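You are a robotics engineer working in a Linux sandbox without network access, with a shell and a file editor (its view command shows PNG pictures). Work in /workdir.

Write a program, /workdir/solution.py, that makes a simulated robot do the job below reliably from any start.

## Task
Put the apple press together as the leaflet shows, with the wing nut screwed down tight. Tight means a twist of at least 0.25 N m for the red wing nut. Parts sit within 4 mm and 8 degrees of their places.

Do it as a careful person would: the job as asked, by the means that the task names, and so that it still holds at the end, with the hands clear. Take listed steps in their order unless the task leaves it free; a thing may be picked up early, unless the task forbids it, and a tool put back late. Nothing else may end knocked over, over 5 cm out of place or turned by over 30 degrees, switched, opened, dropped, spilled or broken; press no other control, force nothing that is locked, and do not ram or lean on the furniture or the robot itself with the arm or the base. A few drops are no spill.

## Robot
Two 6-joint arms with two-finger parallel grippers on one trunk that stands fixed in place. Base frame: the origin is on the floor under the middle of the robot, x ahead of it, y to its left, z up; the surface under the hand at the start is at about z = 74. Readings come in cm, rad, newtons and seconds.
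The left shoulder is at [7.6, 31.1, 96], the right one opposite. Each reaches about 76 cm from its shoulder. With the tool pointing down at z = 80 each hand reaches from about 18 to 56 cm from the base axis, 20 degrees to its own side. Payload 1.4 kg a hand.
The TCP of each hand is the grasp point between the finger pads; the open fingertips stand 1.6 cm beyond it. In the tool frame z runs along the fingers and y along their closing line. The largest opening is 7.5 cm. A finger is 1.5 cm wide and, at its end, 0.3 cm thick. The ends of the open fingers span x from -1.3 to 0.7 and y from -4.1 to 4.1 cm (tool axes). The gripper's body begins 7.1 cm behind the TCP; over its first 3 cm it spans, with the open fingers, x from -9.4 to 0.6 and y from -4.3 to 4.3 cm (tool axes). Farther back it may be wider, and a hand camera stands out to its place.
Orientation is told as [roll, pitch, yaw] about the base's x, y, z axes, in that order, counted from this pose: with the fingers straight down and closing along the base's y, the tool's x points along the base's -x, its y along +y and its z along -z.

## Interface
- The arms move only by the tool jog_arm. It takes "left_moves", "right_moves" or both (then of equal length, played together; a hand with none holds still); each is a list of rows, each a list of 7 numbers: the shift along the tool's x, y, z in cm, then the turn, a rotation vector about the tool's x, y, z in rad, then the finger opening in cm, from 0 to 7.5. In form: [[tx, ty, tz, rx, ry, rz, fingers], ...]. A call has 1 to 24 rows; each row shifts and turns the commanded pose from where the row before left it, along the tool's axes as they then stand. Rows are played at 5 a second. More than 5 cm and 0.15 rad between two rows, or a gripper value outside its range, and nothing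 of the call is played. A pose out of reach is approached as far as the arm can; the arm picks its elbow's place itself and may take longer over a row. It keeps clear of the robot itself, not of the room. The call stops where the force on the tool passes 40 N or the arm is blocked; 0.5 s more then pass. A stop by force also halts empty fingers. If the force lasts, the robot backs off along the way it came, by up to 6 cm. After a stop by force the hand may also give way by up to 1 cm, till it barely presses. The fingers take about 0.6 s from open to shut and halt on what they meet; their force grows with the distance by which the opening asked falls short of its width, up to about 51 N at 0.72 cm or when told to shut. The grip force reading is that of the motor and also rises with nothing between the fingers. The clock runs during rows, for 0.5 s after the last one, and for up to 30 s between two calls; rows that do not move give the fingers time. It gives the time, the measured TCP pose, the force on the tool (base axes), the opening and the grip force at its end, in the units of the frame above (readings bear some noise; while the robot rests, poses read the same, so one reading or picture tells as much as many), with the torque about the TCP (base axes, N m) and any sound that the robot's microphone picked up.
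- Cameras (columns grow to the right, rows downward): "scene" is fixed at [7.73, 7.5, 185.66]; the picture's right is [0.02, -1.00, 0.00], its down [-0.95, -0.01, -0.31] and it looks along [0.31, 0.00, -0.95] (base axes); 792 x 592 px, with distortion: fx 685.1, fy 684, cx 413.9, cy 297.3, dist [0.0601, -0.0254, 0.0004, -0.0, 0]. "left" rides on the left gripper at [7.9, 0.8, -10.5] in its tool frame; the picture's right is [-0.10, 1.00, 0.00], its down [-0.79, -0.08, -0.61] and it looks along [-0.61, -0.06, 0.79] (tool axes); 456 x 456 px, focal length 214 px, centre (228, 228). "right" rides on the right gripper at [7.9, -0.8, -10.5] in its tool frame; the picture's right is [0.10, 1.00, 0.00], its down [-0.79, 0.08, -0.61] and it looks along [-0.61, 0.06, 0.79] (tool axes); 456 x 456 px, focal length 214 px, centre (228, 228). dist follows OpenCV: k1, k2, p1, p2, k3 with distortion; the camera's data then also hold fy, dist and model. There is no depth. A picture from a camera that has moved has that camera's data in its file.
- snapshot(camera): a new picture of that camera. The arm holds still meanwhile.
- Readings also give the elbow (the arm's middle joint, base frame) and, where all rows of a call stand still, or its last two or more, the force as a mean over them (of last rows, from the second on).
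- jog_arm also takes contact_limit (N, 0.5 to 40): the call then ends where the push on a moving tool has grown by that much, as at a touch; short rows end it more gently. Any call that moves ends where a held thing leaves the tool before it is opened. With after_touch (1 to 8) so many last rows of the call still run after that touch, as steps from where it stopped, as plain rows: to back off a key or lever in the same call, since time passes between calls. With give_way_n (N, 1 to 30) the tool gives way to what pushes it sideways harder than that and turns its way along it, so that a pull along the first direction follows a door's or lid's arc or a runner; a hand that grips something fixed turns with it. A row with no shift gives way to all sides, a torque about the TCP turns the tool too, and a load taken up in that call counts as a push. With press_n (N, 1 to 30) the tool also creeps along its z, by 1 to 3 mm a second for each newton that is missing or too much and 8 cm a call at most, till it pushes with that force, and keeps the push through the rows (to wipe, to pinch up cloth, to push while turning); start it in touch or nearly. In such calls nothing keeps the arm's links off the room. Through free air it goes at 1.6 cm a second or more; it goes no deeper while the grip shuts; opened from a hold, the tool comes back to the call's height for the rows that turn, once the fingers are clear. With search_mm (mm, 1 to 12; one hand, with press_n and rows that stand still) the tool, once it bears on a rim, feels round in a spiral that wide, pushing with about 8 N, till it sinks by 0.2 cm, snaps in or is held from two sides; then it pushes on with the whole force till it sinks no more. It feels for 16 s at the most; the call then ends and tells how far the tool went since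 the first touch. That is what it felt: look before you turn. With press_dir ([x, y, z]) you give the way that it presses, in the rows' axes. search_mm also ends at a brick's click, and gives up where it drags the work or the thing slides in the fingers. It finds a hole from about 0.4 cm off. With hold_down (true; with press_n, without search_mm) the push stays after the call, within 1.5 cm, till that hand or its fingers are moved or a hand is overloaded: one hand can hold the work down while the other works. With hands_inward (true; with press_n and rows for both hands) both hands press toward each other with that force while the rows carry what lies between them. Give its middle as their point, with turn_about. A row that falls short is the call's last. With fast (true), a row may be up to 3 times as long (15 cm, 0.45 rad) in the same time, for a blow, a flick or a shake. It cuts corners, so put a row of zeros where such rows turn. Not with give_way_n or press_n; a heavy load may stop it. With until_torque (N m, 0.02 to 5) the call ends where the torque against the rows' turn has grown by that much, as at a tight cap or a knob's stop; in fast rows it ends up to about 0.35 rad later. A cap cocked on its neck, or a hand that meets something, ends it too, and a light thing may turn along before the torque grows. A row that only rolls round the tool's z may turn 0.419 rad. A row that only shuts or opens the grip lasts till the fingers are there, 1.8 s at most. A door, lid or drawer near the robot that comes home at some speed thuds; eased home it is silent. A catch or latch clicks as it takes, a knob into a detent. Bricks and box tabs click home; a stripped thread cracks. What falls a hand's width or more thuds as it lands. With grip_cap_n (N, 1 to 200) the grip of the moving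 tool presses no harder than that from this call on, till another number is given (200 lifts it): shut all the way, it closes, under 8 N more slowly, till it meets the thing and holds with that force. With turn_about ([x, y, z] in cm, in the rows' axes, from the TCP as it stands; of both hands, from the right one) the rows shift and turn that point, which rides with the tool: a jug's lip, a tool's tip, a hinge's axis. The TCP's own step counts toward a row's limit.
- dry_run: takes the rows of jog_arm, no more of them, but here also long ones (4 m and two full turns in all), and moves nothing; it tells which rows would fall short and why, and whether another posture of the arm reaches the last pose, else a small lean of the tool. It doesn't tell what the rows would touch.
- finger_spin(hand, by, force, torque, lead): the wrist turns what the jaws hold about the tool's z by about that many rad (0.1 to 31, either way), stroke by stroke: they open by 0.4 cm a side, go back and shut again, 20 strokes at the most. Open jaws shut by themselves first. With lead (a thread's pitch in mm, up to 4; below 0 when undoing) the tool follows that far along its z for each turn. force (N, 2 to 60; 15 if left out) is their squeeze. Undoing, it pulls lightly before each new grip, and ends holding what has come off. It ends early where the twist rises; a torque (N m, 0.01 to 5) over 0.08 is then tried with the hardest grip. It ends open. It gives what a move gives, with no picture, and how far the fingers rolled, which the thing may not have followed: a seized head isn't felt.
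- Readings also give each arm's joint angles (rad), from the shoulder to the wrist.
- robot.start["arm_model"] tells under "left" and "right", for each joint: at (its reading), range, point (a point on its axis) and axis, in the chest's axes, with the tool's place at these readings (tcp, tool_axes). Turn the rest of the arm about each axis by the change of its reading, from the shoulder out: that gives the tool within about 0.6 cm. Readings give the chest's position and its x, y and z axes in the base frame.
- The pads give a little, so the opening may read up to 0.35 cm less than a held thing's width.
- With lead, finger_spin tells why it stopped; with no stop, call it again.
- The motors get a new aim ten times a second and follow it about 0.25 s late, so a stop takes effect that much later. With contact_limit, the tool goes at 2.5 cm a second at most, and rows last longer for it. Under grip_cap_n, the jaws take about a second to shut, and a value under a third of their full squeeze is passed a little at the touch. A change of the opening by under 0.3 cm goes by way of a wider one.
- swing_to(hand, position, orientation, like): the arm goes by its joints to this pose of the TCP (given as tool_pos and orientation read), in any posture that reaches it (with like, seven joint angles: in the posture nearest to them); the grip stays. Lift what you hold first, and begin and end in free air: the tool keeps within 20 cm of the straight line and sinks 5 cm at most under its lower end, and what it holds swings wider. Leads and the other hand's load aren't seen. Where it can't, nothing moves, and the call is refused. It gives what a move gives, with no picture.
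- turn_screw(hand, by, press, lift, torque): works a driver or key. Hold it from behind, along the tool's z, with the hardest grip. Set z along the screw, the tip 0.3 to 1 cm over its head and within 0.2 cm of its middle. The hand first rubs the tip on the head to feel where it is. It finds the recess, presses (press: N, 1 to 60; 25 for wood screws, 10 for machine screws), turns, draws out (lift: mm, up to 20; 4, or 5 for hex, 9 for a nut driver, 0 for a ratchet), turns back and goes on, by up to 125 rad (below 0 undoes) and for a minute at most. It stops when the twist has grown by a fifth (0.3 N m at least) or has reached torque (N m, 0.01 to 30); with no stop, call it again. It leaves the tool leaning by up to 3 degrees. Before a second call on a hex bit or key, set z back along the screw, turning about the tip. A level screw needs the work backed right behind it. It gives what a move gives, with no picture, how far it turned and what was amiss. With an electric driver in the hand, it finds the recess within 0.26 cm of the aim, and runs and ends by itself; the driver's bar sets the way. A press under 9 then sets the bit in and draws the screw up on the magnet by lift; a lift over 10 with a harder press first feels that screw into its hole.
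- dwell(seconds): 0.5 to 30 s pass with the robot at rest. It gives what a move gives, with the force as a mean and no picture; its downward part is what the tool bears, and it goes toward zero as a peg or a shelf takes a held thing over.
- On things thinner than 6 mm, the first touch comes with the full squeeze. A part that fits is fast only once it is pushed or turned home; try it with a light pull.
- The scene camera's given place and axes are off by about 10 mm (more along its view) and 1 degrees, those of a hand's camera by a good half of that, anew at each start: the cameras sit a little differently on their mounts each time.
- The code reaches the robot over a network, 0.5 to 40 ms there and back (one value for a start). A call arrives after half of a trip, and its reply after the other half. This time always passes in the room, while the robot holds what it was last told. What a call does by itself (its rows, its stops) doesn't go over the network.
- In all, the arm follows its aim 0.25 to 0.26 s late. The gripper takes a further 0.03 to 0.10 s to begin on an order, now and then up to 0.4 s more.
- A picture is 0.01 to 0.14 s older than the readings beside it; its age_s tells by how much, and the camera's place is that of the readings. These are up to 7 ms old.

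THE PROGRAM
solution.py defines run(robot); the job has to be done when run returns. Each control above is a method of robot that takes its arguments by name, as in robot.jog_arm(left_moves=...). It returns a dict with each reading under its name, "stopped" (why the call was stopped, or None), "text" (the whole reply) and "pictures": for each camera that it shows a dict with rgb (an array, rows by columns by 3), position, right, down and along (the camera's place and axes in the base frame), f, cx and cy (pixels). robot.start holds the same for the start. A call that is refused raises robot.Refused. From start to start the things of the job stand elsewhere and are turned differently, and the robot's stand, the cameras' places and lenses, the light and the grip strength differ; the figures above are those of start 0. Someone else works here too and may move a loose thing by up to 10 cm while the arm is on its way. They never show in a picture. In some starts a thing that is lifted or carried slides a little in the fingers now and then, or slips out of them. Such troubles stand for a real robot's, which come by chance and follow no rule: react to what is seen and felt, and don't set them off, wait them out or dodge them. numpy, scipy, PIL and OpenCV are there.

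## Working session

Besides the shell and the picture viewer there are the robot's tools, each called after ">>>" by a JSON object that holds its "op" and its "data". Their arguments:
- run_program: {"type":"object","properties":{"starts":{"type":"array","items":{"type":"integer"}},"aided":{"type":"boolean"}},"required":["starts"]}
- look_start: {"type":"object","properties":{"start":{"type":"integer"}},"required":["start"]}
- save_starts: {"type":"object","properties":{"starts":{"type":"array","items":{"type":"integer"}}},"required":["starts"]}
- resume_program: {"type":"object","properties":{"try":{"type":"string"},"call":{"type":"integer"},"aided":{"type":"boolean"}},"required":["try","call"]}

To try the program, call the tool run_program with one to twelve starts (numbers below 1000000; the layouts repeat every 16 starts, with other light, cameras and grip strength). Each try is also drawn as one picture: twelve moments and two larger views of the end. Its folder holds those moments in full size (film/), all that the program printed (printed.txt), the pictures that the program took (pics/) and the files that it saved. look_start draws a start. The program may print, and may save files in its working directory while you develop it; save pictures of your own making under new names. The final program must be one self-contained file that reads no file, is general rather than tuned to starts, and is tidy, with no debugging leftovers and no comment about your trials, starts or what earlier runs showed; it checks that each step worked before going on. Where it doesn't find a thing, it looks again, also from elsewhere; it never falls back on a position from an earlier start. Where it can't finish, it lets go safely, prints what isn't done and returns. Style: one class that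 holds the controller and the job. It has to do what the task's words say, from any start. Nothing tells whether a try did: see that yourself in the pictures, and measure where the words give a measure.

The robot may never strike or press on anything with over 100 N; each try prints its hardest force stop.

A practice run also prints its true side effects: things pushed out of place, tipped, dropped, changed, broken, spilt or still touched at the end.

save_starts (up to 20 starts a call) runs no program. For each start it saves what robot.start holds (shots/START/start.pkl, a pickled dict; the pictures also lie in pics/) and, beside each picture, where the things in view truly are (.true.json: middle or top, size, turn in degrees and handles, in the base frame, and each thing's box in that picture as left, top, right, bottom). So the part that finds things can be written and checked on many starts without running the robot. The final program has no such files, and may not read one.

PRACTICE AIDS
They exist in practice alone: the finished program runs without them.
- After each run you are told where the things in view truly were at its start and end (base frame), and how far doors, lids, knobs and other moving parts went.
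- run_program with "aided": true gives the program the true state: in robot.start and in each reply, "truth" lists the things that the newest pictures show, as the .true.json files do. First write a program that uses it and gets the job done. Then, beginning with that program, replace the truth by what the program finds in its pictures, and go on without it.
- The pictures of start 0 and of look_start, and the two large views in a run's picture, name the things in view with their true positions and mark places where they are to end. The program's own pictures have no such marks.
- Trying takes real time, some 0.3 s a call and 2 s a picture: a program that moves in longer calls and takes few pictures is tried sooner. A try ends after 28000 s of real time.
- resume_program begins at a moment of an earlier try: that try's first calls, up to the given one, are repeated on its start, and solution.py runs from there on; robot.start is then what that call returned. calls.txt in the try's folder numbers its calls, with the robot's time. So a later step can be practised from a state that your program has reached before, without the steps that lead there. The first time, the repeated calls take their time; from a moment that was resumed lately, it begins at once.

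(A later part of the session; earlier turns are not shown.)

```bash
cd /workdir; cat src/a_geo.py
```

```text
"""Builds the apple press: ten staves, hoop, plate, two spacers, collar and wing nut.

Lengths are in cm and angles in rad, in the robot's base frame. Poses are 4 x 4 matrices.
"""
from itertools import product
from types import SimpleNamespace

import cv2
import numpy as np
from scipy.sparse.csgraph import dijkstra
from scipy.spatial.transform import Rotation

HANDS = ("left", "right")
SIDE = {"left": 1.0, "right": -1.0}
OTHER = {"left": "right", "right": "left"}
UP = np.array([0.0, 0.0, 1.0])
DEG = np.pi / 180

# The press. Heights hold for a table top at TABLE.
TABLE = 74.0
FLOOR, RING_TOP, RIM_TOP, SPINDLE_TOP = 78.0, 79.6, 79.4, 91.75
SOCKET_RADIUS, TRAY_RADIUS, SPINDLE_RADIUS = 5.8, 9.9, 0.6
STAVE = np.array([0.6, 1.4, 5.0])
RACK, RACK_FLOOR = np.array([10.5, 5.6, 1.4]), 75.0
NUT_SEAT, PITCH = 90.5, 0.175
# For hoop, plate, spacers, collar and nut: the height of the underside when let go, and when it first meets the press.
SEATS = [(86.35, 88.0), (78.0, SPINDLE_TOP), (82.3, SPINDLE_TOP), (85.8, SPINDLE_TOP), (89.3, SPINDLE_TOP), (91.52, SPINDLE_TOP)]

# The arm.
UPPER, FORE, FORE_BEND = 26.4, np.hypot(24.5, 6.0), np.arctan2(6.0, 24.5)
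JOINT_LOW = np.array([-2.5, -1.536, 0.24, -1.536, -1.536, -2.059])
JOINT_HIGH = np.array([2.5, 2.059, 3.054, 1.536, 1.536, 2.059])
OPEN = 7.5


# ---------------------------------------------------------------- poses and kinematics

def turn(axis, angle):
    """Rotation matrix about one coordinate axis."""
    c, s = np.cos(angle), np.sin(angle)
    i, j = (axis + 1) % 3, (axis + 2) % 3
    matrix = np.eye(3)
    matrix[i, i], matrix[i, j], matrix[j, i], matrix[j, j] = c, -s, s, c
    return matrix


def pose(position=(0, 0, 0), rotation=None):
    matrix = np.eye(4)
    matrix[:3, 3] = position
    if rotation is not None:
        matrix[:3, :3] = rotation
    return matrix


def upright(x, y, z, yaw=0.0):
    return pose((x, y, z), turn(2, yaw))


def inverse(frame):
    return pose(-frame[:3, :3].T @ frame[:3, 3], frame[:3, :3].T)


def carry(frame, points):
    return np.asarray(points, float) @ frame[:3, :3].T + frame[:3, 3]


def shifted(frame, shift):
    return pose(frame[:3, 3] + shift, frame[:3, :3])


def small(step):
    """Pose made of a shift and a rotation vector."""
    return pose(step[:3], cv2.Rodrigues(np.array(step[3:6], float))[0])


def steps(frame):
    """The shift and the rotation vector of a pose."""
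    return np.r_[frame[:3, 3], Rotation.from_matrix(frame[:3, :3]).as_rotvec()]


def yaw_of(frame):
    return np.arctan2(frame[1, 0], frame[0, 0])


def lean_of(frame):
    return np.arccos(np.clip(frame[2, 2], -1, 1))


def wrap(angle, period=2 * np.pi):
    return (angle + period / 2) % period - period / 2


def tool(position, heading, tilt):
    """Tool pose with a level closing line; the fingers tilt from straight down toward the heading."""
    return pose(position, turn(2, heading) @ turn(1, np.pi - tilt))


def chain(hand, q):
    """The tool's pose, and points along the arm, at joint angles q."""
    rotation = turn(2, q[0])
    shoulder = np.array([6.0, 30.0 * SIDE[hand], 96.0]) + 2.0 * rotation[:, 0]
    rotation = rotation @ turn(1, q[1])
    elbow = shoulder + UPPER * rotation[:, 2]
    rotation = rotation @ turn(1, q[2] - np.pi / 2)
    wrist = elbow + rotation @ [24.5, 0, 6.0]
    rotation = rotation @ turn(1, q[3])
    cross = wrist + 7.4 * rotation[:, 0]
    motor = cross + 6.0 * rotation[:, 2]
    rotation = rotation @ turn(2, q[4]) @ turn(0, q[5])
    frame = pose(cross + rotation @ [16.63, 0, -4.4], rotation @ turn(1, np.pi / 2))
    return frame, np.array([shoulder, elbow, wrist, motor])


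def forward(hand, q):
    return chain(hand, q)[0]


def joints(hand, frame):
    """Joint angles for a tool pose, and how many cm of reach are left."""
    x, y, z = frame[:3, :3].T
    cross = frame[:3, 3] - 16.63 * z - 4.4 * x - [6.0, 30.0 * SIDE[hand], 96.0]
    swing = np.arctan2(cross[1], cross[0])
    out = np.array([np.cos(swing), np.sin(swing), 0.0])
    yaw = np.arcsin(np.clip(out[0] * z[1] - out[1] * z[0], -1, 1))
    pitch = np.arctan2(-z[2], z @ out)
    axis = np.sin(pitch) * out + np.cos(pitch) * UP
    far, high = cross @ out - 2.0 - 7.4 * np.cos(pitch), cross[2] + 7.4 * np.sin(pitch)
    spare = UPPER + FORE - np.hypot(far, high)
    span = np.clip(np.hypot(far, high), 2.0, UPPER + FORE - 1e-6)
    lift = np.pi / 2 - np.arctan2(high, far) - np.arccos((UPPER**2 + span**2 - FORE**2) / (2 * UPPER * span))
    elbow = np.pi + FORE_BEND - np.arccos((UPPER**2 + FORE**2 - span**2) / (2 * UPPER * FORE))
    q = np.array([swing, lift, elbow, wrap(pitch - lift - elbow + np.pi / 2), yaw, np.arctan2(y @ axis, -x @ axis)])
    return q, spare


def ease(hand, frame):
    """Positive where a pose lies well inside the arm's range; 1 and more is comfortable."""
    q, spare = joints(hand, frame)
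    limits = min((q - JOINT_LOW).min(), (JOINT_HIGH - q).min(), 1.35 - abs(q[4]))
    return min((spare - 0.5) / 2.0, (limits - 0.07) / 0.15)


# ---------------------------------------------------------------- solids and clearance

def box(frame, half, tint=(0, 0, 0)):
    """A box. Its tint is a mix of red, green and blue that is higher on it than around it."""
    return SimpleNamespace(frame=frame, half=np.asarray(half, float), bore=None, tint=tint)


def prism(frame, profile, half_thickness, tint=(0, 0, 0)):
    """A convex profile in the frame's x and z, drawn out along y. For clearances it counts as its box."""
    profile = np.insert(np.array(profile, float), 1, 0, axis=1)
    middle = (profile.max(0) + profile.min(0)) / 2
    solid = box(frame @ pose(middle), profile.max(0) - middle + [0, half_thickness, 0], tint)
    solid.profile = profile - middle
    return solid


def faces(solid):
    """The corners of a box's or prism's profile and its planes: one from each corner on, and the two ends."""
    corners = getattr(solid, "profile", solid.half * [(1, 0, 1), (1, 0, -1), (-1, 0, -1), (-1, 0, 1)])
    normals = (np.roll(corners, -1, 0) - corners)[:, ::-1] * [-1, 0, 1]
    normals = normals / np.linalg.norm(normals, axis=1, keepdims=True)
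    ends = [(0, side, 0, -solid.half[1]) for side in (1, -1)]
    return corners, np.vstack([np.c_[normals, -(normals * corners).sum(1)], ends])


def tube(frame, radius, low, high, bore=0.0, tint=(0, 0, 0)):
    """A cylinder along the frame's z, with a bore."""
    return SimpleNamespace(frame=frame @ pose((0, 0, (low + high) / 2)),
                           half=np.array([radius, radius, (high - low) / 2]), bore=bore, tint=tint)


def rod(start, end, radius):
    along = (end - start) / np.linalg.norm(end - start)
    rotation = turn(2, np.arctan2(along[1], along[0])) @ turn(1, np.arccos(along[2]))
    return tube(pose(start, rotation), radius, -0.6 * radius, np.linalg.norm(end - start) + 0.6 * radius)


def put(frame, solids):
    return [SimpleNamespace(**{**vars(solid), "frame": frame @ solid.frame}) for solid in solids]


def distance(solid, points):
    """Signed distance of points from a solid."""
    local = (points - solid.frame[:3, 3]) @ solid.frame[:3, :3]
    if solid.bore is None:
        over = np.abs(local) - solid.half
    else:
        radius = np.hypot(local[:, 0], local[:, 1])
        side = np.maximum(radius - solid.half[0], solid.bore - radius if solid.bore else -np.inf)
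        over = np.stack([side, np.abs(local[:, 2]) - solid.half[2]], 1)
    return np.sqrt((np.maximum(over, 0) ** 2).sum(1)) + np.minimum(over.max(1), 0)


def skin(solid, spacing=0.9):
    """Balls (x, y, z, radius) on the surface of a solid."""
    ticks = [np.linspace(-h, h, int(np.ceil(2 * h / spacing)) + 1) for h in solid.half]
    if solid.bore is None:
        points = np.array(list(product(*ticks)))
        points = points[(np.abs(points) > solid.half - 1e-6).any(1)]
    else:
        points = np.array([(r * np.cos(a), r * np.sin(a), z) for r in {solid.half[0], solid.bore} - {0}
                           for a in np.linspace(0, 2 * np.pi, int(2 * np.pi * r / spacing) + 4) for z in ticks[2]])
    return np.c_[carry(solid.frame, points), np.zeros(len(points))]


def finger_section(z):
    """The back edge and the thickness of a finger at height z of the tool."""
    back = np.interp(z, [-6.3, -5.7, -5.0, -4.0, -2.2, 0.0, 1.6], [-9.5, -9.5, -7.0, -5.0, -3.2, -1.55, -0.45])
    return back, np.interp(z, [-5.0, -3.0, -1.2, 0.0, 1.6], [2.45, 1.6, 0.8, 0.6, 0.3])


def gripper_balls():
    """Balls on one shut finger and on the rest of the hand, in the tool frame."""
    finger = []
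    for z in np.linspace(1.6, -6.3, 13):
        back, thick = finger_section(z)
        finger += [(x, y, z, 0.0) for x in np.linspace(back, 0.7, int((0.7 - back) / 0.9) + 2) for y in (0, thick)]
    body = skin(box(pose((-4.4, 0, -7.8)), (5.05, 4.3, 1.5)), 1.1)
    rest = [(-4.3, 0, z, 3.1) for z in (-11, -13.5, -16, -18.5)] + [(x, 0, -12.5, 0.9) for x in range(-1, 8)]
    return np.array(finger), np.vstack([body, rest, [(8.7, 0, -12.2, 2.3), (7.9, 0, -10.8, 1.3)]])


FINGER_BALLS, BODY_BALLS = gripper_balls()


def hand_balls(opening):
    finger = FINGER_BALLS + [0, opening / 2, 0, 0]
    return np.vstack([finger, finger * [1, -1, 1, 1], BODY_BALLS])


def placed(frame, balls):
    return np.c_[carry(frame, balls[:, :3]), balls[:, 3]]


def gaps(balls, solids, enough=3.0):
    """The gap between the balls and each solid, told up to `enough`."""
    points, result = balls[:, :3], np.full(len(solids), float(enough))
    low, high = (points - balls[:, 3:]).min(0), (points + balls[:, 3:]).max(0)
    for k, solid in enumerate(solids):
        middle, extent = solid.frame[:3, 3], np.abs(solid.frame[:3, :3]) @ solid.half + enough
        if (middle - extent < high).all() and (middle + extent > low).all():
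            result[k] = min(enough, (distance(solid, points) - balls[:, 3]).min())
    return result


def gap(balls, solids, enough=3.0):
    return gaps(balls, solids, enough).min(initial=enough)


def arm_balls(hand, q, balls):
    """Balls on the forearm and the wrist, and the given ones on the tool, at joint angles q."""
    frame, (_, elbow, wrist, motor) = chain(hand, q)
    links = np.vstack([np.linspace(elbow, wrist, 6), np.linspace(wrist, motor, 3)])
    return np.vstack([placed(frame, balls), np.c_[links, np.full(len(links), 4.0)]])


def arm_solids(hand, frame):
    points = chain(hand, joints(hand, frame)[0])[1]
    links = [rod(start, end, 4.5) for start, end in zip(points, points[1:])]
    return links + put(frame, [box(pose((-4.4, 0, -7.8)), (5.2, 5.5, 1.8)), box(pose((-1.5, 0, -2.3)), (2.5, 4.6, 4)),
                               tube(pose((-4.3, 0, 0)), 3.3, -21, -8), box(pose((4.5, 0, -12.2)), (6, 1.9, 1.9))])


def route(hand, start, goal, balls, solids, random):
    """Joint angles of the corners of a way between two postures that keeps clear of the solids, or None."""
    def room(q):
        return gap(arm_balls(hand, q, balls), solids, 6.0)

    ends = [(forward(hand, q)[:3, 3], room(q) - 0.15) for q in (start, goal)]

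    def spare(q):
        point = forward(hand, q)[:3, 3]
        return room(q) - min(2.5, *(own + 0.25 * max(0, np.linalg.norm(point - end) - 1) for end, own in ends))

    def clear(first, second):
        trail = np.array([arm_balls(hand, q, balls[::12])[:, :3] for q in np.linspace(first, second, 7)])
        length, part = 6 * np.linalg.norm(np.diff(trail, axis=0), axis=2).max() + 1e-6, 0.0
        while part < 1:
            left = spare(first + part * (second - first))
            if left < 0:
                return False
            part += max(left, 0.5) / length
        return True

    corners, verdicts = [start, goal], {}
    for width in (0.0, 0.3, 0.6, 1.0):
        raised = [shifted(forward(hand, q), height * UP) for q in (start, goal) for height in (3, 6, 10, 15) if not width]
        drawn = [start + random.uniform(-0.1, 1.1) * (goal - start) + width * random.standard_normal(6)
                 for _ in range(int(80 * width))]
        corners += [q for q in [joints(hand, frame)[0] for frame in raised] + drawn
                    if (q > JOINT_LOW + 0.07).all() and (q < JOINT_HIGH - 0.07).all()
                    and ease(hand, forward(hand, q)) > 0 and spare(q) > 0]
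        scaled = np.array(corners) * [50, 45, 35, 22, 18, 10]
        lengths = np.linalg.norm(scaled[:, None] - scaled, axis=2) + 2.0
        for _ in range(150):
            for (a, b), verdict in verdicts.items():
                lengths[a, b] = lengths[b, a] = lengths[a, b] if verdict else np.inf
            before, way = dijkstra(lengths, indices=1, return_predecessors=True)[1], [0]
            if before[0] < 0:
                break
            while way[-1] != 1:
                way.append(before[way[-1]])
            for leg in zip(way, way[1:]):
                if leg not in verdicts:
                    verdicts[leg] = clear(*(corners[k] for k in leg))
                if not verdicts[leg]:
                    break
            else:
                return [corners[k] for k in way]
    return None
```

```bash
cd /workdir; cat src/b_vis.py
```

```text
# ---------------------------------------------------------------- pictures

def view_of(picture):
    left, _, right = np.linalg.svd(np.array([picture["right"], picture["down"], picture["along"]]).T)
    given = pose(picture["position"], left @ right)
    return SimpleNamespace(given=given, frame=given, rgb=np.asarray(picture["rgb"], np.float32)[..., :3],
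                           focal=np.array([picture["f"], picture.get("fy", picture["f"])]),
                           centre=np.array([picture["cx"], picture["cy"]]) - 0.5, dist=picture.get("dist"))


def project(view, points):
    local = (points - view.frame[:3, 3]) @ view.frame[:3, :3]
    flat = np.clip(local[..., :2] / np.maximum(local[..., 2:], 1e-3), -3, 3)
    if view.dist is not None:
        k1, k2, p1, p2, k3 = view.dist
        x, y = flat[..., 0], flat[..., 1]
        r = np.minimum(x * x + y * y, 1.5)
        scale = 1 + r * (k1 + r * (k2 + r * k3))
        flat = np.stack([x * scale + 2 * p1 * x * y + p2 * (r + 2 * x * x),
                         y * scale + p1 * (r + 2 * y * y) + 2 * p2 * x * y], -1)
    return view.centre + view.focal * flat


def in_picture(view, pixels, border=4):
    return ((pixels > border) & (pixels < np.array(view.rgb.shape[1::-1]) - 1 - border)).all(-1)


def sample(image, pixels):
    pixels = pixels.astype(np.float32)
    return cv2.remap(image, pixels[..., 0], pixels[..., 1], cv2.INTER_CUBIC, borderMode=cv2.BORDER_REPLICATE)


def hides(solid, eye, points, margin=0.1):
    """Which points the solid hides from the eye."""
    start = carry(inverse(solid.frame), eye)
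    ray = (points - eye) @ solid.frame[:3, :3]
    near, far = np.zeros(len(ray)), 1 - 0.1 / np.linalg.norm(ray, axis=1)
    if solid.bore is None:
        planes = solid.planes if hasattr(solid, "planes") else faces(solid)[1]
    else:
        planes = np.array([[0, 0, 1, -solid.half[2]], [0, 0, -1, -solid.half[2]]])
        a, b = (ray[:, :2] ** 2).sum(1) + 1e-9, ray[:, :2] @ start[:2]
        square = b * b - a * (start[:2] @ start[:2] - (solid.half[0] + margin) ** 2)
        root = np.sqrt(np.maximum(square, 0))
        near, far = np.maximum(near, (-b - root) / a), np.minimum(far, (root - b) / a)
    rate = ray @ planes[:, :3].T
    crossing = (margin - planes[:, :3] @ start - planes[:, 3]) / np.where(np.abs(rate) < 1e-9, 1e-9, rate)
    near = np.maximum(near, np.where(rate <= -1e-9, crossing, -np.inf).max(1))
    far = np.minimum(far, np.where(rate > -1e-9, crossing, np.inf).min(1))
    hit = near < far
    if solid.bore:
        ends = [np.linalg.norm(start[:2] + t[:, None] * ray[:, :2], axis=1) for t in (near, far)]
        hit &= np.maximum(*ends) > solid.bore - margin
    return hit


def hidden(solids, eye, points, margin=0.1):
    covered = np.zeros(len(points), bool)
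    for solid in solids:
        covered |= hides(solid, eye, points, margin)
    return covered


def hand_screens(frame, opening):
    """The parts of a hand that stand in its own camera's way."""
    screens = [box(frame @ pose((-4.3, 0, -7.9)), (5.3, 4.4 + opening / 4, 1.9)),
               tube(frame @ pose((-4.3, 0, 0)), 3.2, -20, -8)]
    for side in (1, -1):
        finger = box(frame @ pose((0, side * opening / 2, 0)), (0, 0, 0))
        finger.planes = np.array([[1, 0, 0.06, -1.0], [0, -side, 0, 0], [0, 0, 1, -1.6], [0, 0, -1, -7],
                                  [-0.81, 0, 0.586, -1.32], [0, 0.95 * side, 0.3, -0.85]])
        screens.append(finger)
    return screens


# An edge sample is a row of: point, tangent, way into the thing, tint (all zero: any change of colour).

def line_edges(start, end, inward, tint, spacing):
    start, end = np.asarray(start, float), np.asarray(end, float)
    length = np.linalg.norm(end - start)
    count = max(3, int(length / spacing))
    along = np.linspace(0.22, length - 0.22, count)[:, None] / length
    return np.c_[start + along * (end - start), np.tile(np.r_[(end - start) / length, inward, tint], (count, 1))]


def circle_edges(radius, z, inward, tint, spacing):
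    angle = np.linspace(0, 2 * np.pi, max(20, int(2 * np.pi * radius / spacing)), endpoint=False)
    out = np.c_[np.cos(angle), np.sin(angle), 0 * angle]
    return np.c_[radius * out + z * UP, np.cross(UP, out), inward * -out, np.tile(tint, (len(out), 1))]


def box_edges(solid, eye, spacing):
    corners, planes = faces(solid)
    sides, across, lines, found = planes[:-2, :3], solid.half * [0, 1, 0], [], []
    for k, corner in enumerate(corners):
        lines.append((corner - across, corner + across, sides[k - 1], sides[k]))
        lines += [(corner + way * across, corners[k + 1 - len(corners)] + way * across, sides[k], np.array([0, way, 0]))
                  for way in (1, -1)]
    for start, end, first, second in lines:
        sight = (eye - (start + end) / 2) / np.linalg.norm(eye - (start + end) / 2)
        least, most = sorted([sight @ first, sight @ second])
        if np.linalg.norm(end - start) > 0.55 and most > 0 and (least <= 0 or least > 0.12 and first @ second < 0.3):
            inward, tint = (-(first + second), solid.tint) if least <= 0 else (first - second, (0, 0, 0))
            found.append(line_edges(start, end, inward, tint, spacing))
    return found


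def tube_edges(solid, eye, spacing):
    radius, high = solid.half[0], solid.half[2]
    found = []
    for end in (1, -1):
        rim = circle_edges(radius, end * high, 1, solid.tint, spacing)
        wall_seen = ((rim[:, :3] - eye) * rim[:, 6:9]).sum(1) > 0
        face_seen = end * eye[2] > high
        rim[:, 8] = -end
        if face_seen:
            rim[wall_seen, 8], rim[wall_seen, 9:] = end, 0
            if solid.bore:
                found.append(circle_edges(solid.bore, end * high, -1, (0, 0, 0), spacing))
        found.append(rim[wall_seen | face_seen])
    away = np.hypot(eye[0], eye[1])
    if away > radius and high > 0.3:
        for side in (1, -1):
            out = turn(2, np.arctan2(eye[1], eye[0]) + side * np.arccos(radius / away))[:, 0]
            found.append(line_edges(radius * out - high * UP, radius * out + high * UP, -out, solid.tint, spacing))
    return found


def moved_edges(frame, edges):
    rotation = frame[:3, :3].T
    return np.c_[carry(frame, edges[:, :3]), edges[:, 3:6] @ rotation, edges[:, 6:9] @ rotation, edges[:, 9:]]


def outline(solids, eye, spacing=0.45):
    """Samples of the edges that solids show to the eye."""
    found = []
    for solid in solids:
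        maker = box_edges if solid.bore is None else tube_edges
        parts = maker(solid, carry(inverse(solid.frame), eye), spacing)
        edges = moved_edges(solid.frame, np.vstack(parts + [np.zeros((0, 12))]))
        found.append(edges[~hidden([other for other in solids if other is not solid], eye, edges[:, :3], 0.04)])
    return np.vstack(found)


def nudged(frame, step):
    """The frame shifted, and turned about its own origin, in the base's axes."""
    return pose(frame[:3, 3] + step[:3], small(step)[:3, :3] @ frame[:3, :3])


def nudge_between(frame, other):
    return steps(pose(other[:3, 3] - frame[:3, 3], other[:3, :3] @ frame[:3, :3].T))


def traced(view, frame, shape, screens):
    """The visible edges of a shape: pixels, inward normals, tints and how the pixels follow a nudge."""
    eye = view.frame[:3, 3]
    edges = moved_edges(frame, shape(carry(inverse(frame), eye)))
    edges = edges[in_picture(view, project(view, edges[:, :3])) & ~hidden(screens, eye, edges[:, :3], 0.15)]
    points = edges[:, :3]
    pixels = project(view, points)
    slope = np.stack([project(view, points + 0.01 * axis) - pixels for axis in np.eye(3)], -1) / 0.01
    tangent, inward = (np.einsum("nij,nj->ni", slope, edges[:, k:k + 3]) for k in (3, 6))
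    normal = tangent[:, ::-1] * [-1, 1] / (np.linalg.norm(tangent, axis=1, keepdims=True) + 1e-9)
    normal *= np.where((normal * inward).sum(1) < 0, -1, 1)[:, None]
    follow = np.concatenate([slope, np.cross((points - frame[:3, 3])[:, None], slope)], -1)
    return pixels, normal, edges[:, 9:], follow


def edge_offsets(view, pixels, normal, tint, reach):
    """How far along its normal the picture's edge lies from each sample, and how strong it is."""
    ticks = np.arange(-reach - 0.75, reach + 0.76, 0.25)
    line = pixels[:, None] + ticks[:, None] * normal[:, None]
    across = normal[:, None, ::-1] * [-1, 1]
    profile = sum(sample(view.rgb, line + k * across) for k in (-1, 0, 1)) / 3
    change = profile[:, 4:] - profile[:, :-4]
    size = np.linalg.norm(change, axis=2) / np.sqrt(3)
    signed = (change * tint[:, None]).sum(2)
    strength = np.where(tint.any(1)[:, None], np.clip(2 * signed, 0, size), size)
    strength = strength * 100 / (profile.mean((1, 2))[:, None] + 50)
    before, here, after = strength[:, :-2], strength[:, 1:-1], strength[:, 2:]
    ticks = ticks[3:-3]
    merit = np.where((here > before) & (here >= after), np.sqrt(here) * np.exp(-0.7 * (ticks / reach) ** 2), 0)
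    pick = np.arange(len(pixels)), merit.argmax(1)
    bend = np.minimum(before[pick] - 2 * here[pick] + after[pick], -1e-6)
    offset = ticks[pick[1]] + 0.125 * np.clip((before[pick] - after[pick]) / bend, -1, 1)
    return offset, np.where(merit[pick] > 0, here[pick], 0)


def rough_nudges(view, pixels, normal, tint, follow, doubt, random):
    """The nudges within the doubt that lay the samples best on the picture's edges."""
    soft = cv2.GaussianBlur(view.rgb, (0, 0), 1.1)
    scale = 100 / 8 / (cv2.blur(soft.mean(2), (9, 9))[..., None] + 50)
    slopes = np.concatenate([cv2.Sobel(soft, -1, 1, 0) * scale, cv2.Sobel(soft, -1, 0, 1) * scale], 2)
    slopes = (slopes / (np.linalg.norm(slopes, axis=2, keepdims=True) + 4.0)).reshape(-1, 6)
    some = random.permutation(len(pixels))[:160]
    pixels, normal, tint, follow = pixels[some], normal[some].astype(np.float32), tint[some], follow[some]
    signed, tint = tint.any(1), (tint / (np.linalg.norm(tint, axis=1, keepdims=True) + 1e-9)).astype(np.float32)
    root, (rows, columns) = np.linalg.cholesky(doubt), view.rgb.shape[:2]
    motion = (follow @ root).reshape(-1, 6)

    def merit(draws):
        at = np.rint(pixels + (draws @ motion.T).reshape(len(draws), -1, 2)).astype(np.int32)
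        found = slopes[np.clip(at[..., 1], 0, rows - 1) * columns + np.clip(at[..., 0], 0, columns - 1)]
        across = found[..., :3] * normal[:, :1] + found[..., 3:] * normal[:, 1:]
        size = np.sqrt((across**2).sum(2))
        size -= 0.7 * np.sqrt(np.maximum((found**2).sum(2) - size**2, 0))
        agreement = np.where(signed, np.minimum(3 * (across * tint).sum(2), size), size)
        return np.maximum(agreement, -0.1).mean(1) - 0.003 * (draws**2).sum(1)

    spread, axes = np.linalg.eigh(motion.T @ motion / len(pixels))
    spread = np.sqrt(np.maximum(spread, 1e-9))
    count = int(np.clip(12 * np.maximum(spread / 1.2, 1).prod(), 200, 9000))
    draws = np.vstack([np.zeros(6), 1.25 * random.standard_normal((count, 6))])
    merits = np.concatenate([merit(draws[k:k + 1000]) for k in range(0, len(draws), 1000)])
    for keep, width in ((40, 2.0), (24, 1.4), (16, 1.0), (10, 0.7), (6, 0.5)):
        best = np.argsort(-merits)[:keep]
        draws, merits = draws[best], merits[best]
        trials = draws[:, None] + (random.standard_normal((keep, 40, 6)) * np.minimum(0.5, width / spread)) @ axes.T
        trials[:, 0] = draws
        results = merit(trials.reshape(-1, 6)).reshape(keep, -1)
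        draws, merits = trials[np.arange(keep), results.argmax(1)], results.max(1)
    return draws[np.argsort(-merits)[:2]] @ root.T


def fit(view, frame, shape, doubt, screens=()):
    """Finds a shape near a pose whose nudge has the covariance `doubt`.

    Gives the pose, what doubt is left, and the share of the visible samples that lie on an edge.
    """
    best = SimpleNamespace(frame=frame, doubt=doubt, share=0.0, count=0, merit=-np.inf)
    trace = traced(view, frame, shape, screens)
    if len(trace[0]) < 12:
        return best
    firmness = np.linalg.inv(doubt)
    for step in [*rough_nudges(view, *trace, doubt, np.random.default_rng(0)), np.zeros(6)]:
        for reach in (3.0, 2.0, 1.5, 1.25, 1.25):
            pixels, normal, tint, follow = traced(view, nudged(frame, step), shape, screens)
            if len(pixels) < 12:
                break
            offset, strength = edge_offsets(view, pixels, normal, tint, reach)
            slope, change = np.einsum("ni,nij->nj", normal, follow), np.zeros(6)
            for _ in range(4):
                miss = offset - slope @ change
                weight = 3.0 * strength**2 / (strength**2 + 36) / (1 + (3.0 * miss / reach) ** 2) ** 2
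                left = np.linalg.inv(firmness + slope.T @ (weight[:, None] * slope))
                change = left @ (slope.T @ (weight * offset) - firmness @ step)
            step = step + change
        else:
            good = strength**2 / (strength**2 + 9) * np.exp(-((offset - slope @ change) / 0.7) ** 2)
            merit = good.sum() / (len(good) + 20) - 0.003 * step @ firmness @ step
            if merit > best.merit:
                best = SimpleNamespace(frame=nudged(frame, step), doubt=left, share=good.mean(), count=len(good),
                                       merit=merit)
    return best


def spread(shift, lean, axes=np.eye(3), pivot=(0, 0, 0)):
    """Covariance of a nudge, from the deviations of its shift and of its turn about a pivot, along given axes."""
    both = np.kron(np.eye(2), axes)
    both[:3, 3:] = np.cross(pivot, axes.T).T
    return both @ np.diag(np.r_[np.broadcast_to(shift, 3), np.broadcast_to(lean, 3)] ** 2) @ both.T


# ---------------------------------------------------------------- the parts

HERE = np.eye(4)
HALF_TURNS = [upright(0, 0, 0, yaw) for yaw in (0, np.pi)]
ALL_TURNS = [upright(0, 0, 0, yaw) for yaw in np.arange(24) * np.pi / 12]
REDDISH, WARM, GREENISH, BRIGHT = (1, 0, 0), (1, 0, -1), (-1, 1, 0), (0.33, 0.33, 0.33)
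SOCKETS = [upright(0, 0, 0, np.pi / 2 + k * np.pi / 5) @ pose((SOCKET_RADIUS, 0, FLOOR + STAVE[2] - RING_TOP))
           for k in range(10)]
RACK_PLACES = [pose((4.2 * column, 3.0 * row, RACK_FLOOR + STAVE[2] - TABLE))
               for row in (-1, 1) for column in range(-2, 3)]
SPINDLE = tube(HERE, SPINDLE_RADIUS, FLOOR - RING_TOP, SPINDLE_TOP - RING_TOP)
BASE_SOLIDS = [tube(HERE, TRAY_RADIUS, TABLE - RING_TOP, 0), box(pose((-11, 0, -1.3)), (1.5, 1.8, 1.1)), SPINDLE]
RACK_SOLID = box(pose((0, 0, RACK[2])), RACK, (0, 1, -1))
LEAFLET = box(pose(rotation=turn(1, 0.46)) @ pose((0, 0, 14.85)), (0.05, 21.0, 14.85), BRIGHT)
WING = [(1.15, 1.87), (1.96, 3.0), (2.68, 3.0), (3.0, 2.75), (3.0, 1.65), (2.06, 0.53), (1.15, 0.42)]
SOLIDS = {
    "base": BASE_SOLIDS,
    "leaflet": [LEAFLET],
    "rack": [RACK_SOLID],
    "stave": [box(HERE, STAVE)],
    "hoop": [tube(HERE, 7.2, 0, 1.9, 4.8)],
    "plate": [tube(HERE, 4.5, 0, 1.8, 0.65, WARM), tube(HERE, 2.0, 1.8, 4.3, 0.65)],
    "spacer": [tube(HERE, 2.6, 0, 3.5, 0.65, WARM)],
    "collar": [tube(HERE, 1.8, 0, 1.2, 0.65, (0, 1, -1))],
    "nut": [tube(HERE, 1.25, 0, 1.85, 0.6, (1, -1, 0)), *(prism(turned, WING, 0.35, (1, -1, 0)) for turned in HALF_TURNS)],
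}


def flat_base_edges():
    """The edges on top of the socket ring and of the tray's rim."""
    wide, side = np.tan(np.pi / 10), []
    for radius, half, way in ((6.8, 6.8 * wide, -1), (4.82, 4.82 * wide, 1), (6.445, 1.44, 1), (5.165, 1.44, -1)):
        side.append(line_edges((radius, -half, 0), (radius, half, 0), (way, 0, 0), REDDISH, 0.55))
    side += [line_edges((5.25, 1.44 * way, 0), (6.35, 1.44 * way, 0), (0, way, 0), REDDISH, 0.5) for way in (1, -1)]
    ring = [moved_edges(upright(0, 0, 0, yaw_of(socket)), np.vstack(side)) for socket in SOCKETS]
    return np.vstack(ring + [circle_edges(9.5, RIM_TOP - RING_TOP, -1, (0, 1, 0), 0.7)])


FLAT_BASE_EDGES = flat_base_edges()


def base_shape(eye):
    rim = circle_edges(TRAY_RADIUS, RIM_TOP - RING_TOP, 1, GREENISH, 0.5)
    edges = np.vstack([FLAT_BASE_EDGES, rim[((rim[:, :3] - eye) * rim[:, 6:9]).sum(1) < 0]])
    edges = edges[(edges[:, 0] > -9) | (np.abs(edges[:, 1]) > 2.2)]
    return np.vstack([edges[~hides(SPINDLE, eye, edges[:, :3], 0.15)], outline([SPINDLE], eye)])


def shape_of(solids, spacing=0.45):
    return lambda eye: outline(solids, eye, spacing)


# ---------------------------------------------------------------- finding things by colour

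CELL = 0.3
GRID = np.dstack(np.meshgrid(np.arange(18, 90, CELL), np.arange(-54, 54, CELL), indexing="ij"))
PATCH = np.dstack(np.meshgrid(*[np.arange(-85, 86) * CELL] * 2, [0.0], indexing="ij")).reshape(-1, 3)
# The height at which a thing shows, the range of its colour and its footprint.
LOOKS = {
    "base": (79.0, (-9, -9, -9), (-0.4, 9, 9), tube(HERE, TRAY_RADIUS, -1, 1, 6.8)),
    "leaflet": (74.0, (-0.3, -0.2, 0.4), (0.1, 0.6, 9), box(pose((2.5, 0, 0)), (2.5, 21, 1))),
    "rack": (76.8, (0.06, -9, -9), (0.34, -0.22, 9), box(HERE, RACK)),
    "hoop": (75.6, (-0.22, -0.08, -0.4), (-0.05, 0.22, 0.45), tube(HERE, 7.2, -1, 1, 4.8)),
    "plate": (75.2, (0.22, -9, -9), (0.6, -0.42, 9), tube(HERE, 4.5, -1, 1, 2.0)),
    "spacer": (76.0, (0.22, -9, -9), (0.6, -0.42, 9), tube(HERE, 2.6, -1, 1)),
    "collar": (74.8, (-0.05, -9, -9), (0.22, -0.6, 9), tube(HERE, 1.8, -1, 1)),
    "nut": (75.5, (0.8, -9, -9), (9, 9, 9), box(HERE, (2.6, 0.8, 1))),
}


def colour_map(view, height, screens):
    """Logs of red/green, blue/green and green over a level grid, counted from the table's; NaN where unseen."""
    eye, points = view.frame[:3, 3], np.dstack([GRID, np.full(GRID.shape[:2], height)])
    pixels = project(view, points)
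    seen = in_picture(view, pixels) & ((points - eye) @ view.frame[:3, 2] > 1)
    logs = np.log(sample(view.rgb, pixels).clip(0) + 6)
    colours = logs[..., [0, 2, 1]] - logs[..., [1, 1, 1]] * [1, 1, 0]
    seen[seen] = ~hidden(screens, eye, points[seen], 0.3)
    warm = seen & (np.abs(colours[..., 0]) < 0.4) & (logs[..., 1] > 3.5) & (np.abs(GRID - [48, 0]) < [22, 44]).all(2)
    table = np.median(colours[warm], 0) if warm.any() else np.nan
    return np.where(seen[..., None], colours - table, np.nan)


def candidates(view, kind, screens, most=3):
    """Level poses on the table at which the picture has a patch of the thing's colour and size."""
    height, low, high, footprint = LOOKS[kind]
    colours = colour_map(view, height, screens)
    seen = np.isfinite(colours[..., 0]).astype(np.float32)
    match = ((colours > low) & (colours < high)).all(2).astype(np.float32)
    widest = 0.6 if kind == "leaflet" else np.pi / 2
    yaws = np.arange(-widest, widest, 0.12) if footprint.bore is None else [0.0]
    scores = []
    for yaw in yaws:
        away = distance(footprint, PATCH @ turn(2, yaw)).reshape(171, 171)
        inside, around = (away < 0) / (away < 0).sum(), (np.abs(away - 1.5) < 1) / (np.abs(away - 1.5) < 1).sum()
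        covered, visible, spilt = (cv2.filter2D(image, -1, weights, borderType=cv2.BORDER_CONSTANT)
                                   for image, weights in ((match, inside), (seen, inside), (match, around)))
        scores.append(covered / (0.75 * visible + 0.25) - 0.6 * spilt)
    score, turned, found = np.max(scores, 0), np.argmax(scores, 0), []
    while len(found) < most and score.max() > 0.25:
        at = np.unravel_index(score.argmax(), score.shape)
        found.append(upright(*GRID[at], RING_TOP if kind == "base" else TABLE, yaws[turned[at]]))
        score[np.linalg.norm(GRID - GRID[at], axis=2) < footprint.half[:2].max() + 1] = 0
    return found


def on_table(view, frame, height):
    """The level pose at a height that shows where the frame does."""
    eye = view.frame[:3, 3]
    ray = frame[:3, 3] - eye
    return upright(*(eye + ray * (height - eye[2]) / ray[2]), yaw_of(frame))
```

```bash
cd /workdir; cat src/c_job.py
```

```text
# ---------------------------------------------------------------- grips

FURNITURE = [box(pose((55, 0, TABLE - 5)), (45, 70, 5)), box(pose((3, 0, 86.3)), (12, 41, 3))]


def grip(point, heading, tilt, width, cost=0.0, pad=0.0):
    """A way to hold a part: the tool's pose on it, with the pads `pad` beyond the TCP on the point."""
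    frame = tool(point, heading, tilt * DEG) @ pose((0, 0, -pad))
    return SimpleNamespace(frame=frame, width=width, cost=cost + ((tilt - 25) / 25) ** 2)


GRIPS = {
    "stave": [grip((0, 0, 4.3), 0, tilt, 2.8, 0.5) for tilt in range(10, 76, 5)]
             + [grip((0, -back, 4.3), np.pi / 2, tilt, 1.2, back) for tilt in range(10, 76, 5) for back in (0, 0.5)],
    "hoop": [grip((0, side * 5.9, 1.25), 0, tilt, 2.4, pad=0.7) for tilt in range(5, 56, 5) for side in (1, -1)],
    "plate": [grip((0, 0, 3.2), 0, tilt, 4.0, pad=0.7) for tilt in range(10, 61, 5)],
    "spacer": [grip((0, 0, 2.3), 0, tilt, 5.2, pad=0.7) for tilt in range(10, 61, 5)],
    "collar": [grip((0, 0, 0.95), 0, tilt, 3.6, pad=1.1) for tilt in range(10, 61, 5)],
    "nut": [grip((0, 0, 1.3), askew * DEG, tilt, 2.5, abs(askew) / 5, 0.7) for tilt in range(10, 61, 5) for askew in (0, -15, 15)],
}
STROKE_GRIPS = [grip((0, 0, 1.3), 0, tilt, 2.5, pad=0.7) for tilt in range(20, 71, 5)]
# Offsets, ahead and sideways, at which a part is tried in turn.
TRIES = 0.13 * np.array([(0, 0), (1, 0), (-1, 0), (0, 0), (2, 0), (-2, 0), (0, 1), (0, -1), (3, 0), (-3, 0), (1.5, 1),
                         (-1.5, -1), (1.5, -1), (-1.5, 1)])
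FIRST_TURN, TIGHT = 30 * DEG, 0.45


def strain(hand, frame, rise, room):
    """The cost of working at a pose and `rise` above it, with so much room round the hand."""
    comfort = min(ease(hand, frame), ease(hand, shifted(frame, rise * UP)))
    if comfort < 0:
        return np.inf
    room = room() if callable(room) else room
    return np.where(room > 0.1, 4 * max(0, 1 - comfort) ** 2 + 8 * np.maximum(0, 0.8 - room) ** 2, np.inf)


# ---------------------------------------------------------------- controller and job

# What is calibrated on the way: the base's place, the scene camera's mount and, for each arm, the joints'
# zeros, their sag, the shoulder's place and the camera's mount.
ERRORS = {"base": slice(0, 3), "scene": slice(3, 9), "left": slice(9, 27), "right": slice(27, 45)}
DEVIATIONS = np.repeat([2.0, 0.1, 1.0, 0.015] + 2 * [0.03, 0.0003, 0.25, 0.45, 0.01], [2, 1, 3, 3] + 2 * [6, 3, 3, 3, 3])
UNMODELLED = spread(0.08, 0.003)


class ApplePress:
    """Calibrates the arms on the press's base, finds the parts and puts them together."""

    def __init__(self, robot):
        self.robot, self.reading = robot, robot.start
        self.random = np.random.default_rng(0)
        self.aim = {hand: self.read(hand) for hand in HANDS}
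        self.aim_known = dict.fromkeys(HANDS, False)
        self.opening = dict.fromkeys(HANDS, OPEN)
        self.mount = {hand: inverse(self.read(hand)) @ view_of(robot.start["pictures"][hand]).given for hand in HANDS}
        self.errors, self.doubt, self.sightings = np.zeros(len(DEVIATIONS)), np.diag(DEVIATIONS**2), []
        self.first_base = None
        kinds = ["base", "leaflet", "rack", "hoop", "plate", "spacer", "spacer", "collar", "nut"] + 10 * ["stave"]
        self.things = [SimpleNamespace(kind=kind, frame=None, hand=None, in_hand=None, width=0.0, slot=None, done=False)
                       for kind in kinds]
        self.base, self.leaflet, self.rack = self.things[:3]
        self.parts, self.nut, self.staves = self.things[3:9], self.things[8], self.things[9:]
        self.plan, self.filled = None, 0
        for stave, slot in zip(self.staves, RACK_PLACES):
            stave.slot = slot

    # ------------------------------------------------------------ where the hands are

    def read(self, hand):
        rotation = Rotation.from_euler("xyz", self.reading[hand + "_orientation"]).as_matrix()
        return pose(self.reading[hand + "_tool_pos"], rotation @ np.diag([-1.0, 1.0, -1.0]))

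    def corrected(self, hand, frame, errors=None):
        """The true pose of the tool for a pose as it is read."""
        own = (self.errors if errors is None else errors)[ERRORS[hand]]
        q = joints(hand, frame)[0]
        levers = (carry(frame, (-3, 0, -10)) - chain(hand, q)[1][:3]) @ turn(2, q[0])[:, 0] - [35, 20, 8]
        return shifted(forward(hand, q + own[:6] + np.r_[0, own[6:9] * levers, 0, 0]), own[9:12])

    def as_read(self, hand, frame):
        """The pose that is read when the tool truly is at the given one."""
        guess = frame
        for _ in range(4):
            guess = guess @ inverse(self.corrected(hand, guess)) @ frame
        return guess

    def where(self, hand):
        return self.corrected(hand, self.read(hand))

    def width(self, hand):
        return float(self.reading[hand + "_gripper_width"])

    def solids(self, *without, hand=None, arms=True):
        """The things as solids, and the arms; for a hand, without its own arm and load."""
        found = []
        for thing in self.things:
            if thing.frame is not None and not any(thing is other for other in without) and (not hand or thing.hand != hand):
                found += put(self.where(thing.hand) @ thing.in_hand if thing.hand else thing.frame, SOLIDS[thing.kind])
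        return found + [solid for other in HANDS if arms and other != hand for solid in arm_solids(other, self.where(other))]

    def obstacles(self, hand, *without):
        return FURNITURE + self.solids(*without, hand=hand)

    def balls(self, hand):
        """Balls on the hand and on what it holds, in the tool frame."""
        load = [skin(solid) for thing in self.things if thing.hand == hand for solid in put(thing.in_hand, SOLIDS[thing.kind])]
        return np.vstack([hand_balls(max(self.width(hand), self.opening[hand]))] + load)

    # ------------------------------------------------------------ moving

    def play(self, hand, frames, **options):
        """Takes the commanded pose through the frames, one to a row. Tells whether it got to the last."""
        for first in range(0, len(frames), 24):
            part = frames[first:first + 24]
            rows = [[*map(float, steps(inverse(before) @ after)), float(self.opening[hand])]
                    for before, after in zip([self.aim[hand]] + part, part)]
            self.reading = self.robot.jog_arm(**{hand + "_moves": rows}, **options)
            lost = [thing for thing in self.things if thing.hand == hand and self.width(hand) < thing.width - 0.5]
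            for thing in lost:
                thing.hand, thing.frame = None, None
            if lost or self.reading["stopped"] or "out of reach" in self.reading["text"]:
                self.aim[hand], self.aim_known[hand] = self.read(hand), False
                return False
            self.aim[hand] = part[-1]
        return True

    def glide(self, hand, nudge, pace=1.0, **options):
        """Moves the commanded pose along a straight line, by `pace` cm to a row."""
        count = int(max(np.linalg.norm(nudge[:3]) / pace, np.linalg.norm(nudge[3:]) / min(0.05 * pace, 0.12))) + 1
        frames = [nudged(self.aim[hand], np.asarray(nudge) * k / count) for k in range(1, count + 1)]
        return self.play(hand, frames + frames[-1:], **options)

    def rise(self, hand, height, pace=1.0, **options):
        return self.glide(hand, np.r_[height * UP, 0, 0, 0], pace, **options)

    def steer(self, hand, frame, gain=1.0, pace=1.0, **options):
        """Moves the commanded pose by what separates the tool from a true pose."""
        return self.glide(hand, gain * nudge_between(self.read(hand), self.as_read(hand, frame)), pace, **options)

    def anchor(self, hand):
        """Gives the arm its commanded pose outright, as a stop leaves it unknown."""
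        frame = self.aim[hand]
        angles = Rotation.from_matrix(frame[:3, :3] @ np.diag([-1.0, 1.0, -1.0])).as_euler("xyz")
        try:
            self.reading = self.robot.swing_to(hand=hand, position=frame[:3, 3].tolist(), orientation=angles.tolist())
            self.aim_known[hand] = True
        except self.robot.Refused:
            self.aim[hand] = self.read(hand)

    def travel(self, hand, frame):
        """Goes through free air to a true pose. Tells whether it got there."""
        if not self.aim_known[hand]:
            self.anchor(hand)
        start = joints(hand, self.corrected(hand, self.aim[hand]))[0]
        corners = route(hand, start, joints(hand, frame)[0], self.balls(hand), self.obstacles(hand), self.random)
        if corners is None:
            return False
        corners = [joints(hand, self.aim[hand])[0]] + [joints(hand, self.as_read(hand, forward(hand, q)))[0] for q in corners[1:]]
        frames = []
        for first, second in zip(corners, corners[1:]):
            trail = [forward(hand, q) for q in np.linspace(first, second, 9)]
            moves = np.array([steps(inverse(a) @ b) for a, b in zip(trail, trail[1:])])
            count = int(8 * np.linalg.norm(moves.reshape(-1, 2, 3) / [[2.6], [0.085]], axis=2).max()) + 2
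            parts = np.linspace(0, 1, count + 1)[1:]
            frames += [forward(hand, first + (t - 0.08 * np.sin(2 * np.pi * t)) * (second - first)) for t in parts]
        return self.play(hand, frames + frames[-1:])

    def fingers(self, hand, opening, **options):
        self.opening[hand] = float(np.clip(opening, 0, OPEN))
        self.play(hand, 3 * [self.aim[hand]], **options)

    def park(self, hand):
        frame = tool((24, 47 * SIDE[hand], 104), 0.7 * SIDE[hand], 15 * DEG)
        return np.linalg.norm(nudge_between(self.where(hand), frame)) < 3 or self.travel(hand, frame)

    # ------------------------------------------------------------ seeing

    def camera(self, view, errors):
        """The true pose of the camera that took a picture."""
        own = errors[ERRORS[view.name]]
        if view.name == "scene":
            return view.given @ small(own)
        mount = self.mount[view.name]
        return self.corrected(view.name, view.given @ inverse(mount), errors) @ mount @ small(own[12:])

    def picture(self, name):
        view = view_of(self.robot.snapshot(camera=name)["pictures"][name])
        view.name = name
        view.frame = self.camera(view, self.errors)
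        return view

    def tool_in(self, view):
        return self.corrected(view.name, view.given @ inverse(self.mount[view.name]))

    def screens(self, view, *without):
        if view.name == "scene":
            return self.solids(*without)
        load = [solid for thing in self.things if thing.hand == view.name and not any(thing is other for other in without)
                for solid in put(self.tool_in(view) @ thing.in_hand, SOLIDS[thing.kind])]
        return self.solids(*without, hand=view.name) + load + hand_screens(self.tool_in(view), self.width(view.name))

    def base_at(self, errors):
        x, y, yaw = errors[ERRORS["base"]]
        return nudged(self.first_base, np.array([x, y, 0, 0, 0, yaw]))

    def misfit(self, view, seen, errors, frame=None):
        """The nudge from the base, or from a fixed frame, to where the camera has seen it."""
        return nudge_between(self.base_at(errors) if frame is None else frame, self.camera(view, errors) @ seen)

    def slope(self, view, seen, frame=None):
        slope, here = np.zeros((6, len(self.errors))), self.misfit(view, seen, self.errors, frame)
        for k in np.r_[ERRORS["base"], ERRORS[view.name]]:
            errors = self.errors + 1e-3 * DEVIATIONS * (np.arange(len(self.errors)) == k)
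            slope[:, k] = (self.misfit(view, seen, errors, frame) - here) / (1e-3 * DEVIATIONS[k])
        return slope

    def blur(self, view, frame):
        """How far off a fixed frame may show in a picture, as a covariance."""
        slope = self.slope(view, inverse(view.frame) @ frame, frame)
        return slope @ self.doubt @ slope.T + UNMODELLED

    def see_base(self, view):
        """Fits the base in a picture and learns from it. Gives its pose as this picture has it, or None."""
        slope = self.slope(view, inverse(view.frame) @ self.base.frame)
        found = fit(view, self.base.frame, base_shape, slope @ self.doubt @ slope.T + 2 * UNMODELLED,
                    self.screens(view, self.base))
        if found.share < 0.55 or found.count < 50:
            return None
        seen = inverse(view.frame) @ found.frame
        self.sightings.append((SimpleNamespace(name=view.name, given=view.given), seen, self.slope(view, seen),
                               np.linalg.inv(found.doubt + UNMODELLED)))
        for attempt in range(5):
            firmness, pull = np.diag(DEVIATIONS**-2), -self.errors / DEVIATIONS**2
            for old, old_seen, slope, weight in self.sightings:
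                misfit = self.misfit(old, old_seen, self.errors)
                weight = weight / (1 + (misfit @ weight @ misfit / 25 if attempt > 1 else 0))
                firmness, pull = firmness + slope.T @ weight @ slope, pull - slope.T @ weight @ misfit
            self.doubt = np.linalg.inv(firmness)
            self.errors = self.errors + self.doubt @ pull
        self.base.frame, view.frame = self.base_at(self.errors), self.camera(view, self.errors)
        return view.frame @ seen

    def shape(self, thing):
        if thing is self.rack:
            return shape_of([RACK_SOLID] + [box(stave.slot, STAVE) for stave in self.racked()], 0.6)
        return base_shape if thing is self.base else shape_of(SOLIDS[thing.kind], 0.9 if thing is self.leaflet else 0.3)

    def racked(self):
        return [stave for stave in self.staves if stave.slot is not None]

    def put_down(self, thing, frame):
        """Notes where a thing is."""
        thing.frame = frame
        if thing is self.rack:
            for stave in self.racked():
                stave.frame = None if frame is None else frame @ stave.slot

    def fit_thing(self, view, thing, frame, doubt):
        screens = self.screens(view, thing, *(self.racked() if thing is self.rack else []))
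        found = fit(view, frame, self.shape(thing), doubt + self.blur(view, frame), screens)
        found.good = found.share > 0.52 and found.count > 40
        return found

    def find(self, view, thing):
        """Looks all over a picture for a thing that stands on the table."""
        frames = candidates(view, thing.kind, self.screens(view, thing, *(self.racked() if thing is self.rack else [])))
        if thing is self.rack:
            frames = [frame @ HALF_TURNS[k] for frame in frames for k in range(1 + (len(self.racked()) < 10))]
        for frame in frames:
            found = self.fit_thing(view, thing, frame, spread((0.6, 0.6, 0.05), (0.003, 0.003, 0.1)))
            if found.good:
                self.put_down(thing, on_table(view, found.frame, frame[2, 3]))
                return True
        return False

    def viewpoints(self, hand, target, reach, count):
        """Poses from which a hand's camera has the target in view below its fingers, unlike each other."""
        obstacles, balls, found = self.obstacles(hand), self.balls(hand), []
        bearing = np.arctan2(target[1] - 30 * SIDE[hand], target[0] - 6)
        for _ in range(1500):
            frame = tool((0, 0, 0), bearing + self.random.uniform(-1, 1), self.random.uniform(5, 55) * DEG)
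            eye = frame @ self.mount[hand]
            sight = eye[:3, :3] @ [self.random.uniform(-0.2, 0.2), -0.36, 0.93]
            frame = shifted(frame, target - self.random.uniform(*reach) * sight - eye[:3, 3])
            if ease(hand, frame) > 0.6 and gap(arm_balls(hand, joints(hand, frame)[0], balls), obstacles, 5) > 4:
                found.append(frame)
            if len(found) == 40:
                break
        postures = np.array([joints(hand, frame)[0] for frame in found]).reshape(-1, 6)
        apart, chosen = np.linalg.norm(postures - postures.sum(0) / max(len(found), 1), axis=1), []
        for _ in range(min(count, len(found))):
            best = apart.argmax() if chosen else apart.argmin()
            chosen.append(found[best])
            fresh = np.linalg.norm(postures - postures[best], axis=1)
            apart = np.minimum(apart, fresh) if len(chosen) > 1 else fresh
        return chosen

    def missing(self):
        return [thing for thing in self.things if thing.frame is None and thing.kind != "stave"]

    def search(self, view):
        """Takes from a picture whatever it shows of the things that are missing."""
        if self.base.frame is None:
            self.first_base = HERE
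            if not self.find(view, self.base):
                return
            self.first_base = self.base.frame
        self.see_base(view)
        for thing in self.missing():
            self.find(view, thing)

    def survey(self):
        """Looks with the scene camera, and then with the hands, till nothing is missing."""
        for hand in HANDS:
            self.park(hand)
        self.search(self.picture("scene"))
        for place, hand in product(((48, 22), (50, 0), (62, 20), (36, 10), (45, 35)), HANDS):
            if not self.missing():
                return
            for frame in self.viewpoints(hand, np.array([place[0], place[1] * SIDE[hand], TABLE]), (38, 46), 1):
                if self.travel(hand, frame):
                    self.search(self.picture(hand))
            self.park(hand)
        if self.missing():
            raise RuntimeError("can't find the " + ", ".join(thing.kind for thing in self.missing()))

    def calibrate(self, hand):
        seen = 0
        for frame in self.viewpoints(hand, self.base.frame[:3, 3], (19, 30), 12):
            if seen < 6 and self.travel(hand, frame):
                seen += self.see_base(self.picture(hand)) is not None
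        self.park(hand)
        if seen < 3:
            raise RuntimeError(f"the {hand} hand can't make out the base")

    def begin(self):
        for hand in HANDS:
            here = self.read(hand)
            if here[2, 3] < 98:
                self.steer(hand, tool((*here[:2, 3], 99), 0, 15 * DEG), pace=2.5)
        self.survey()
        for hand in HANDS[::-1]:
            self.calibrate(hand)
        view = self.picture("scene")
        self.see_base(view)
        for thing in self.things[1:9]:
            found = self.fit_thing(view, thing, thing.frame, spread((1.0, 1.0, 0.05), (0.003, 0.003, 0.03)))
            if found.good:
                self.put_down(thing, on_table(view, found.frame, TABLE))
```

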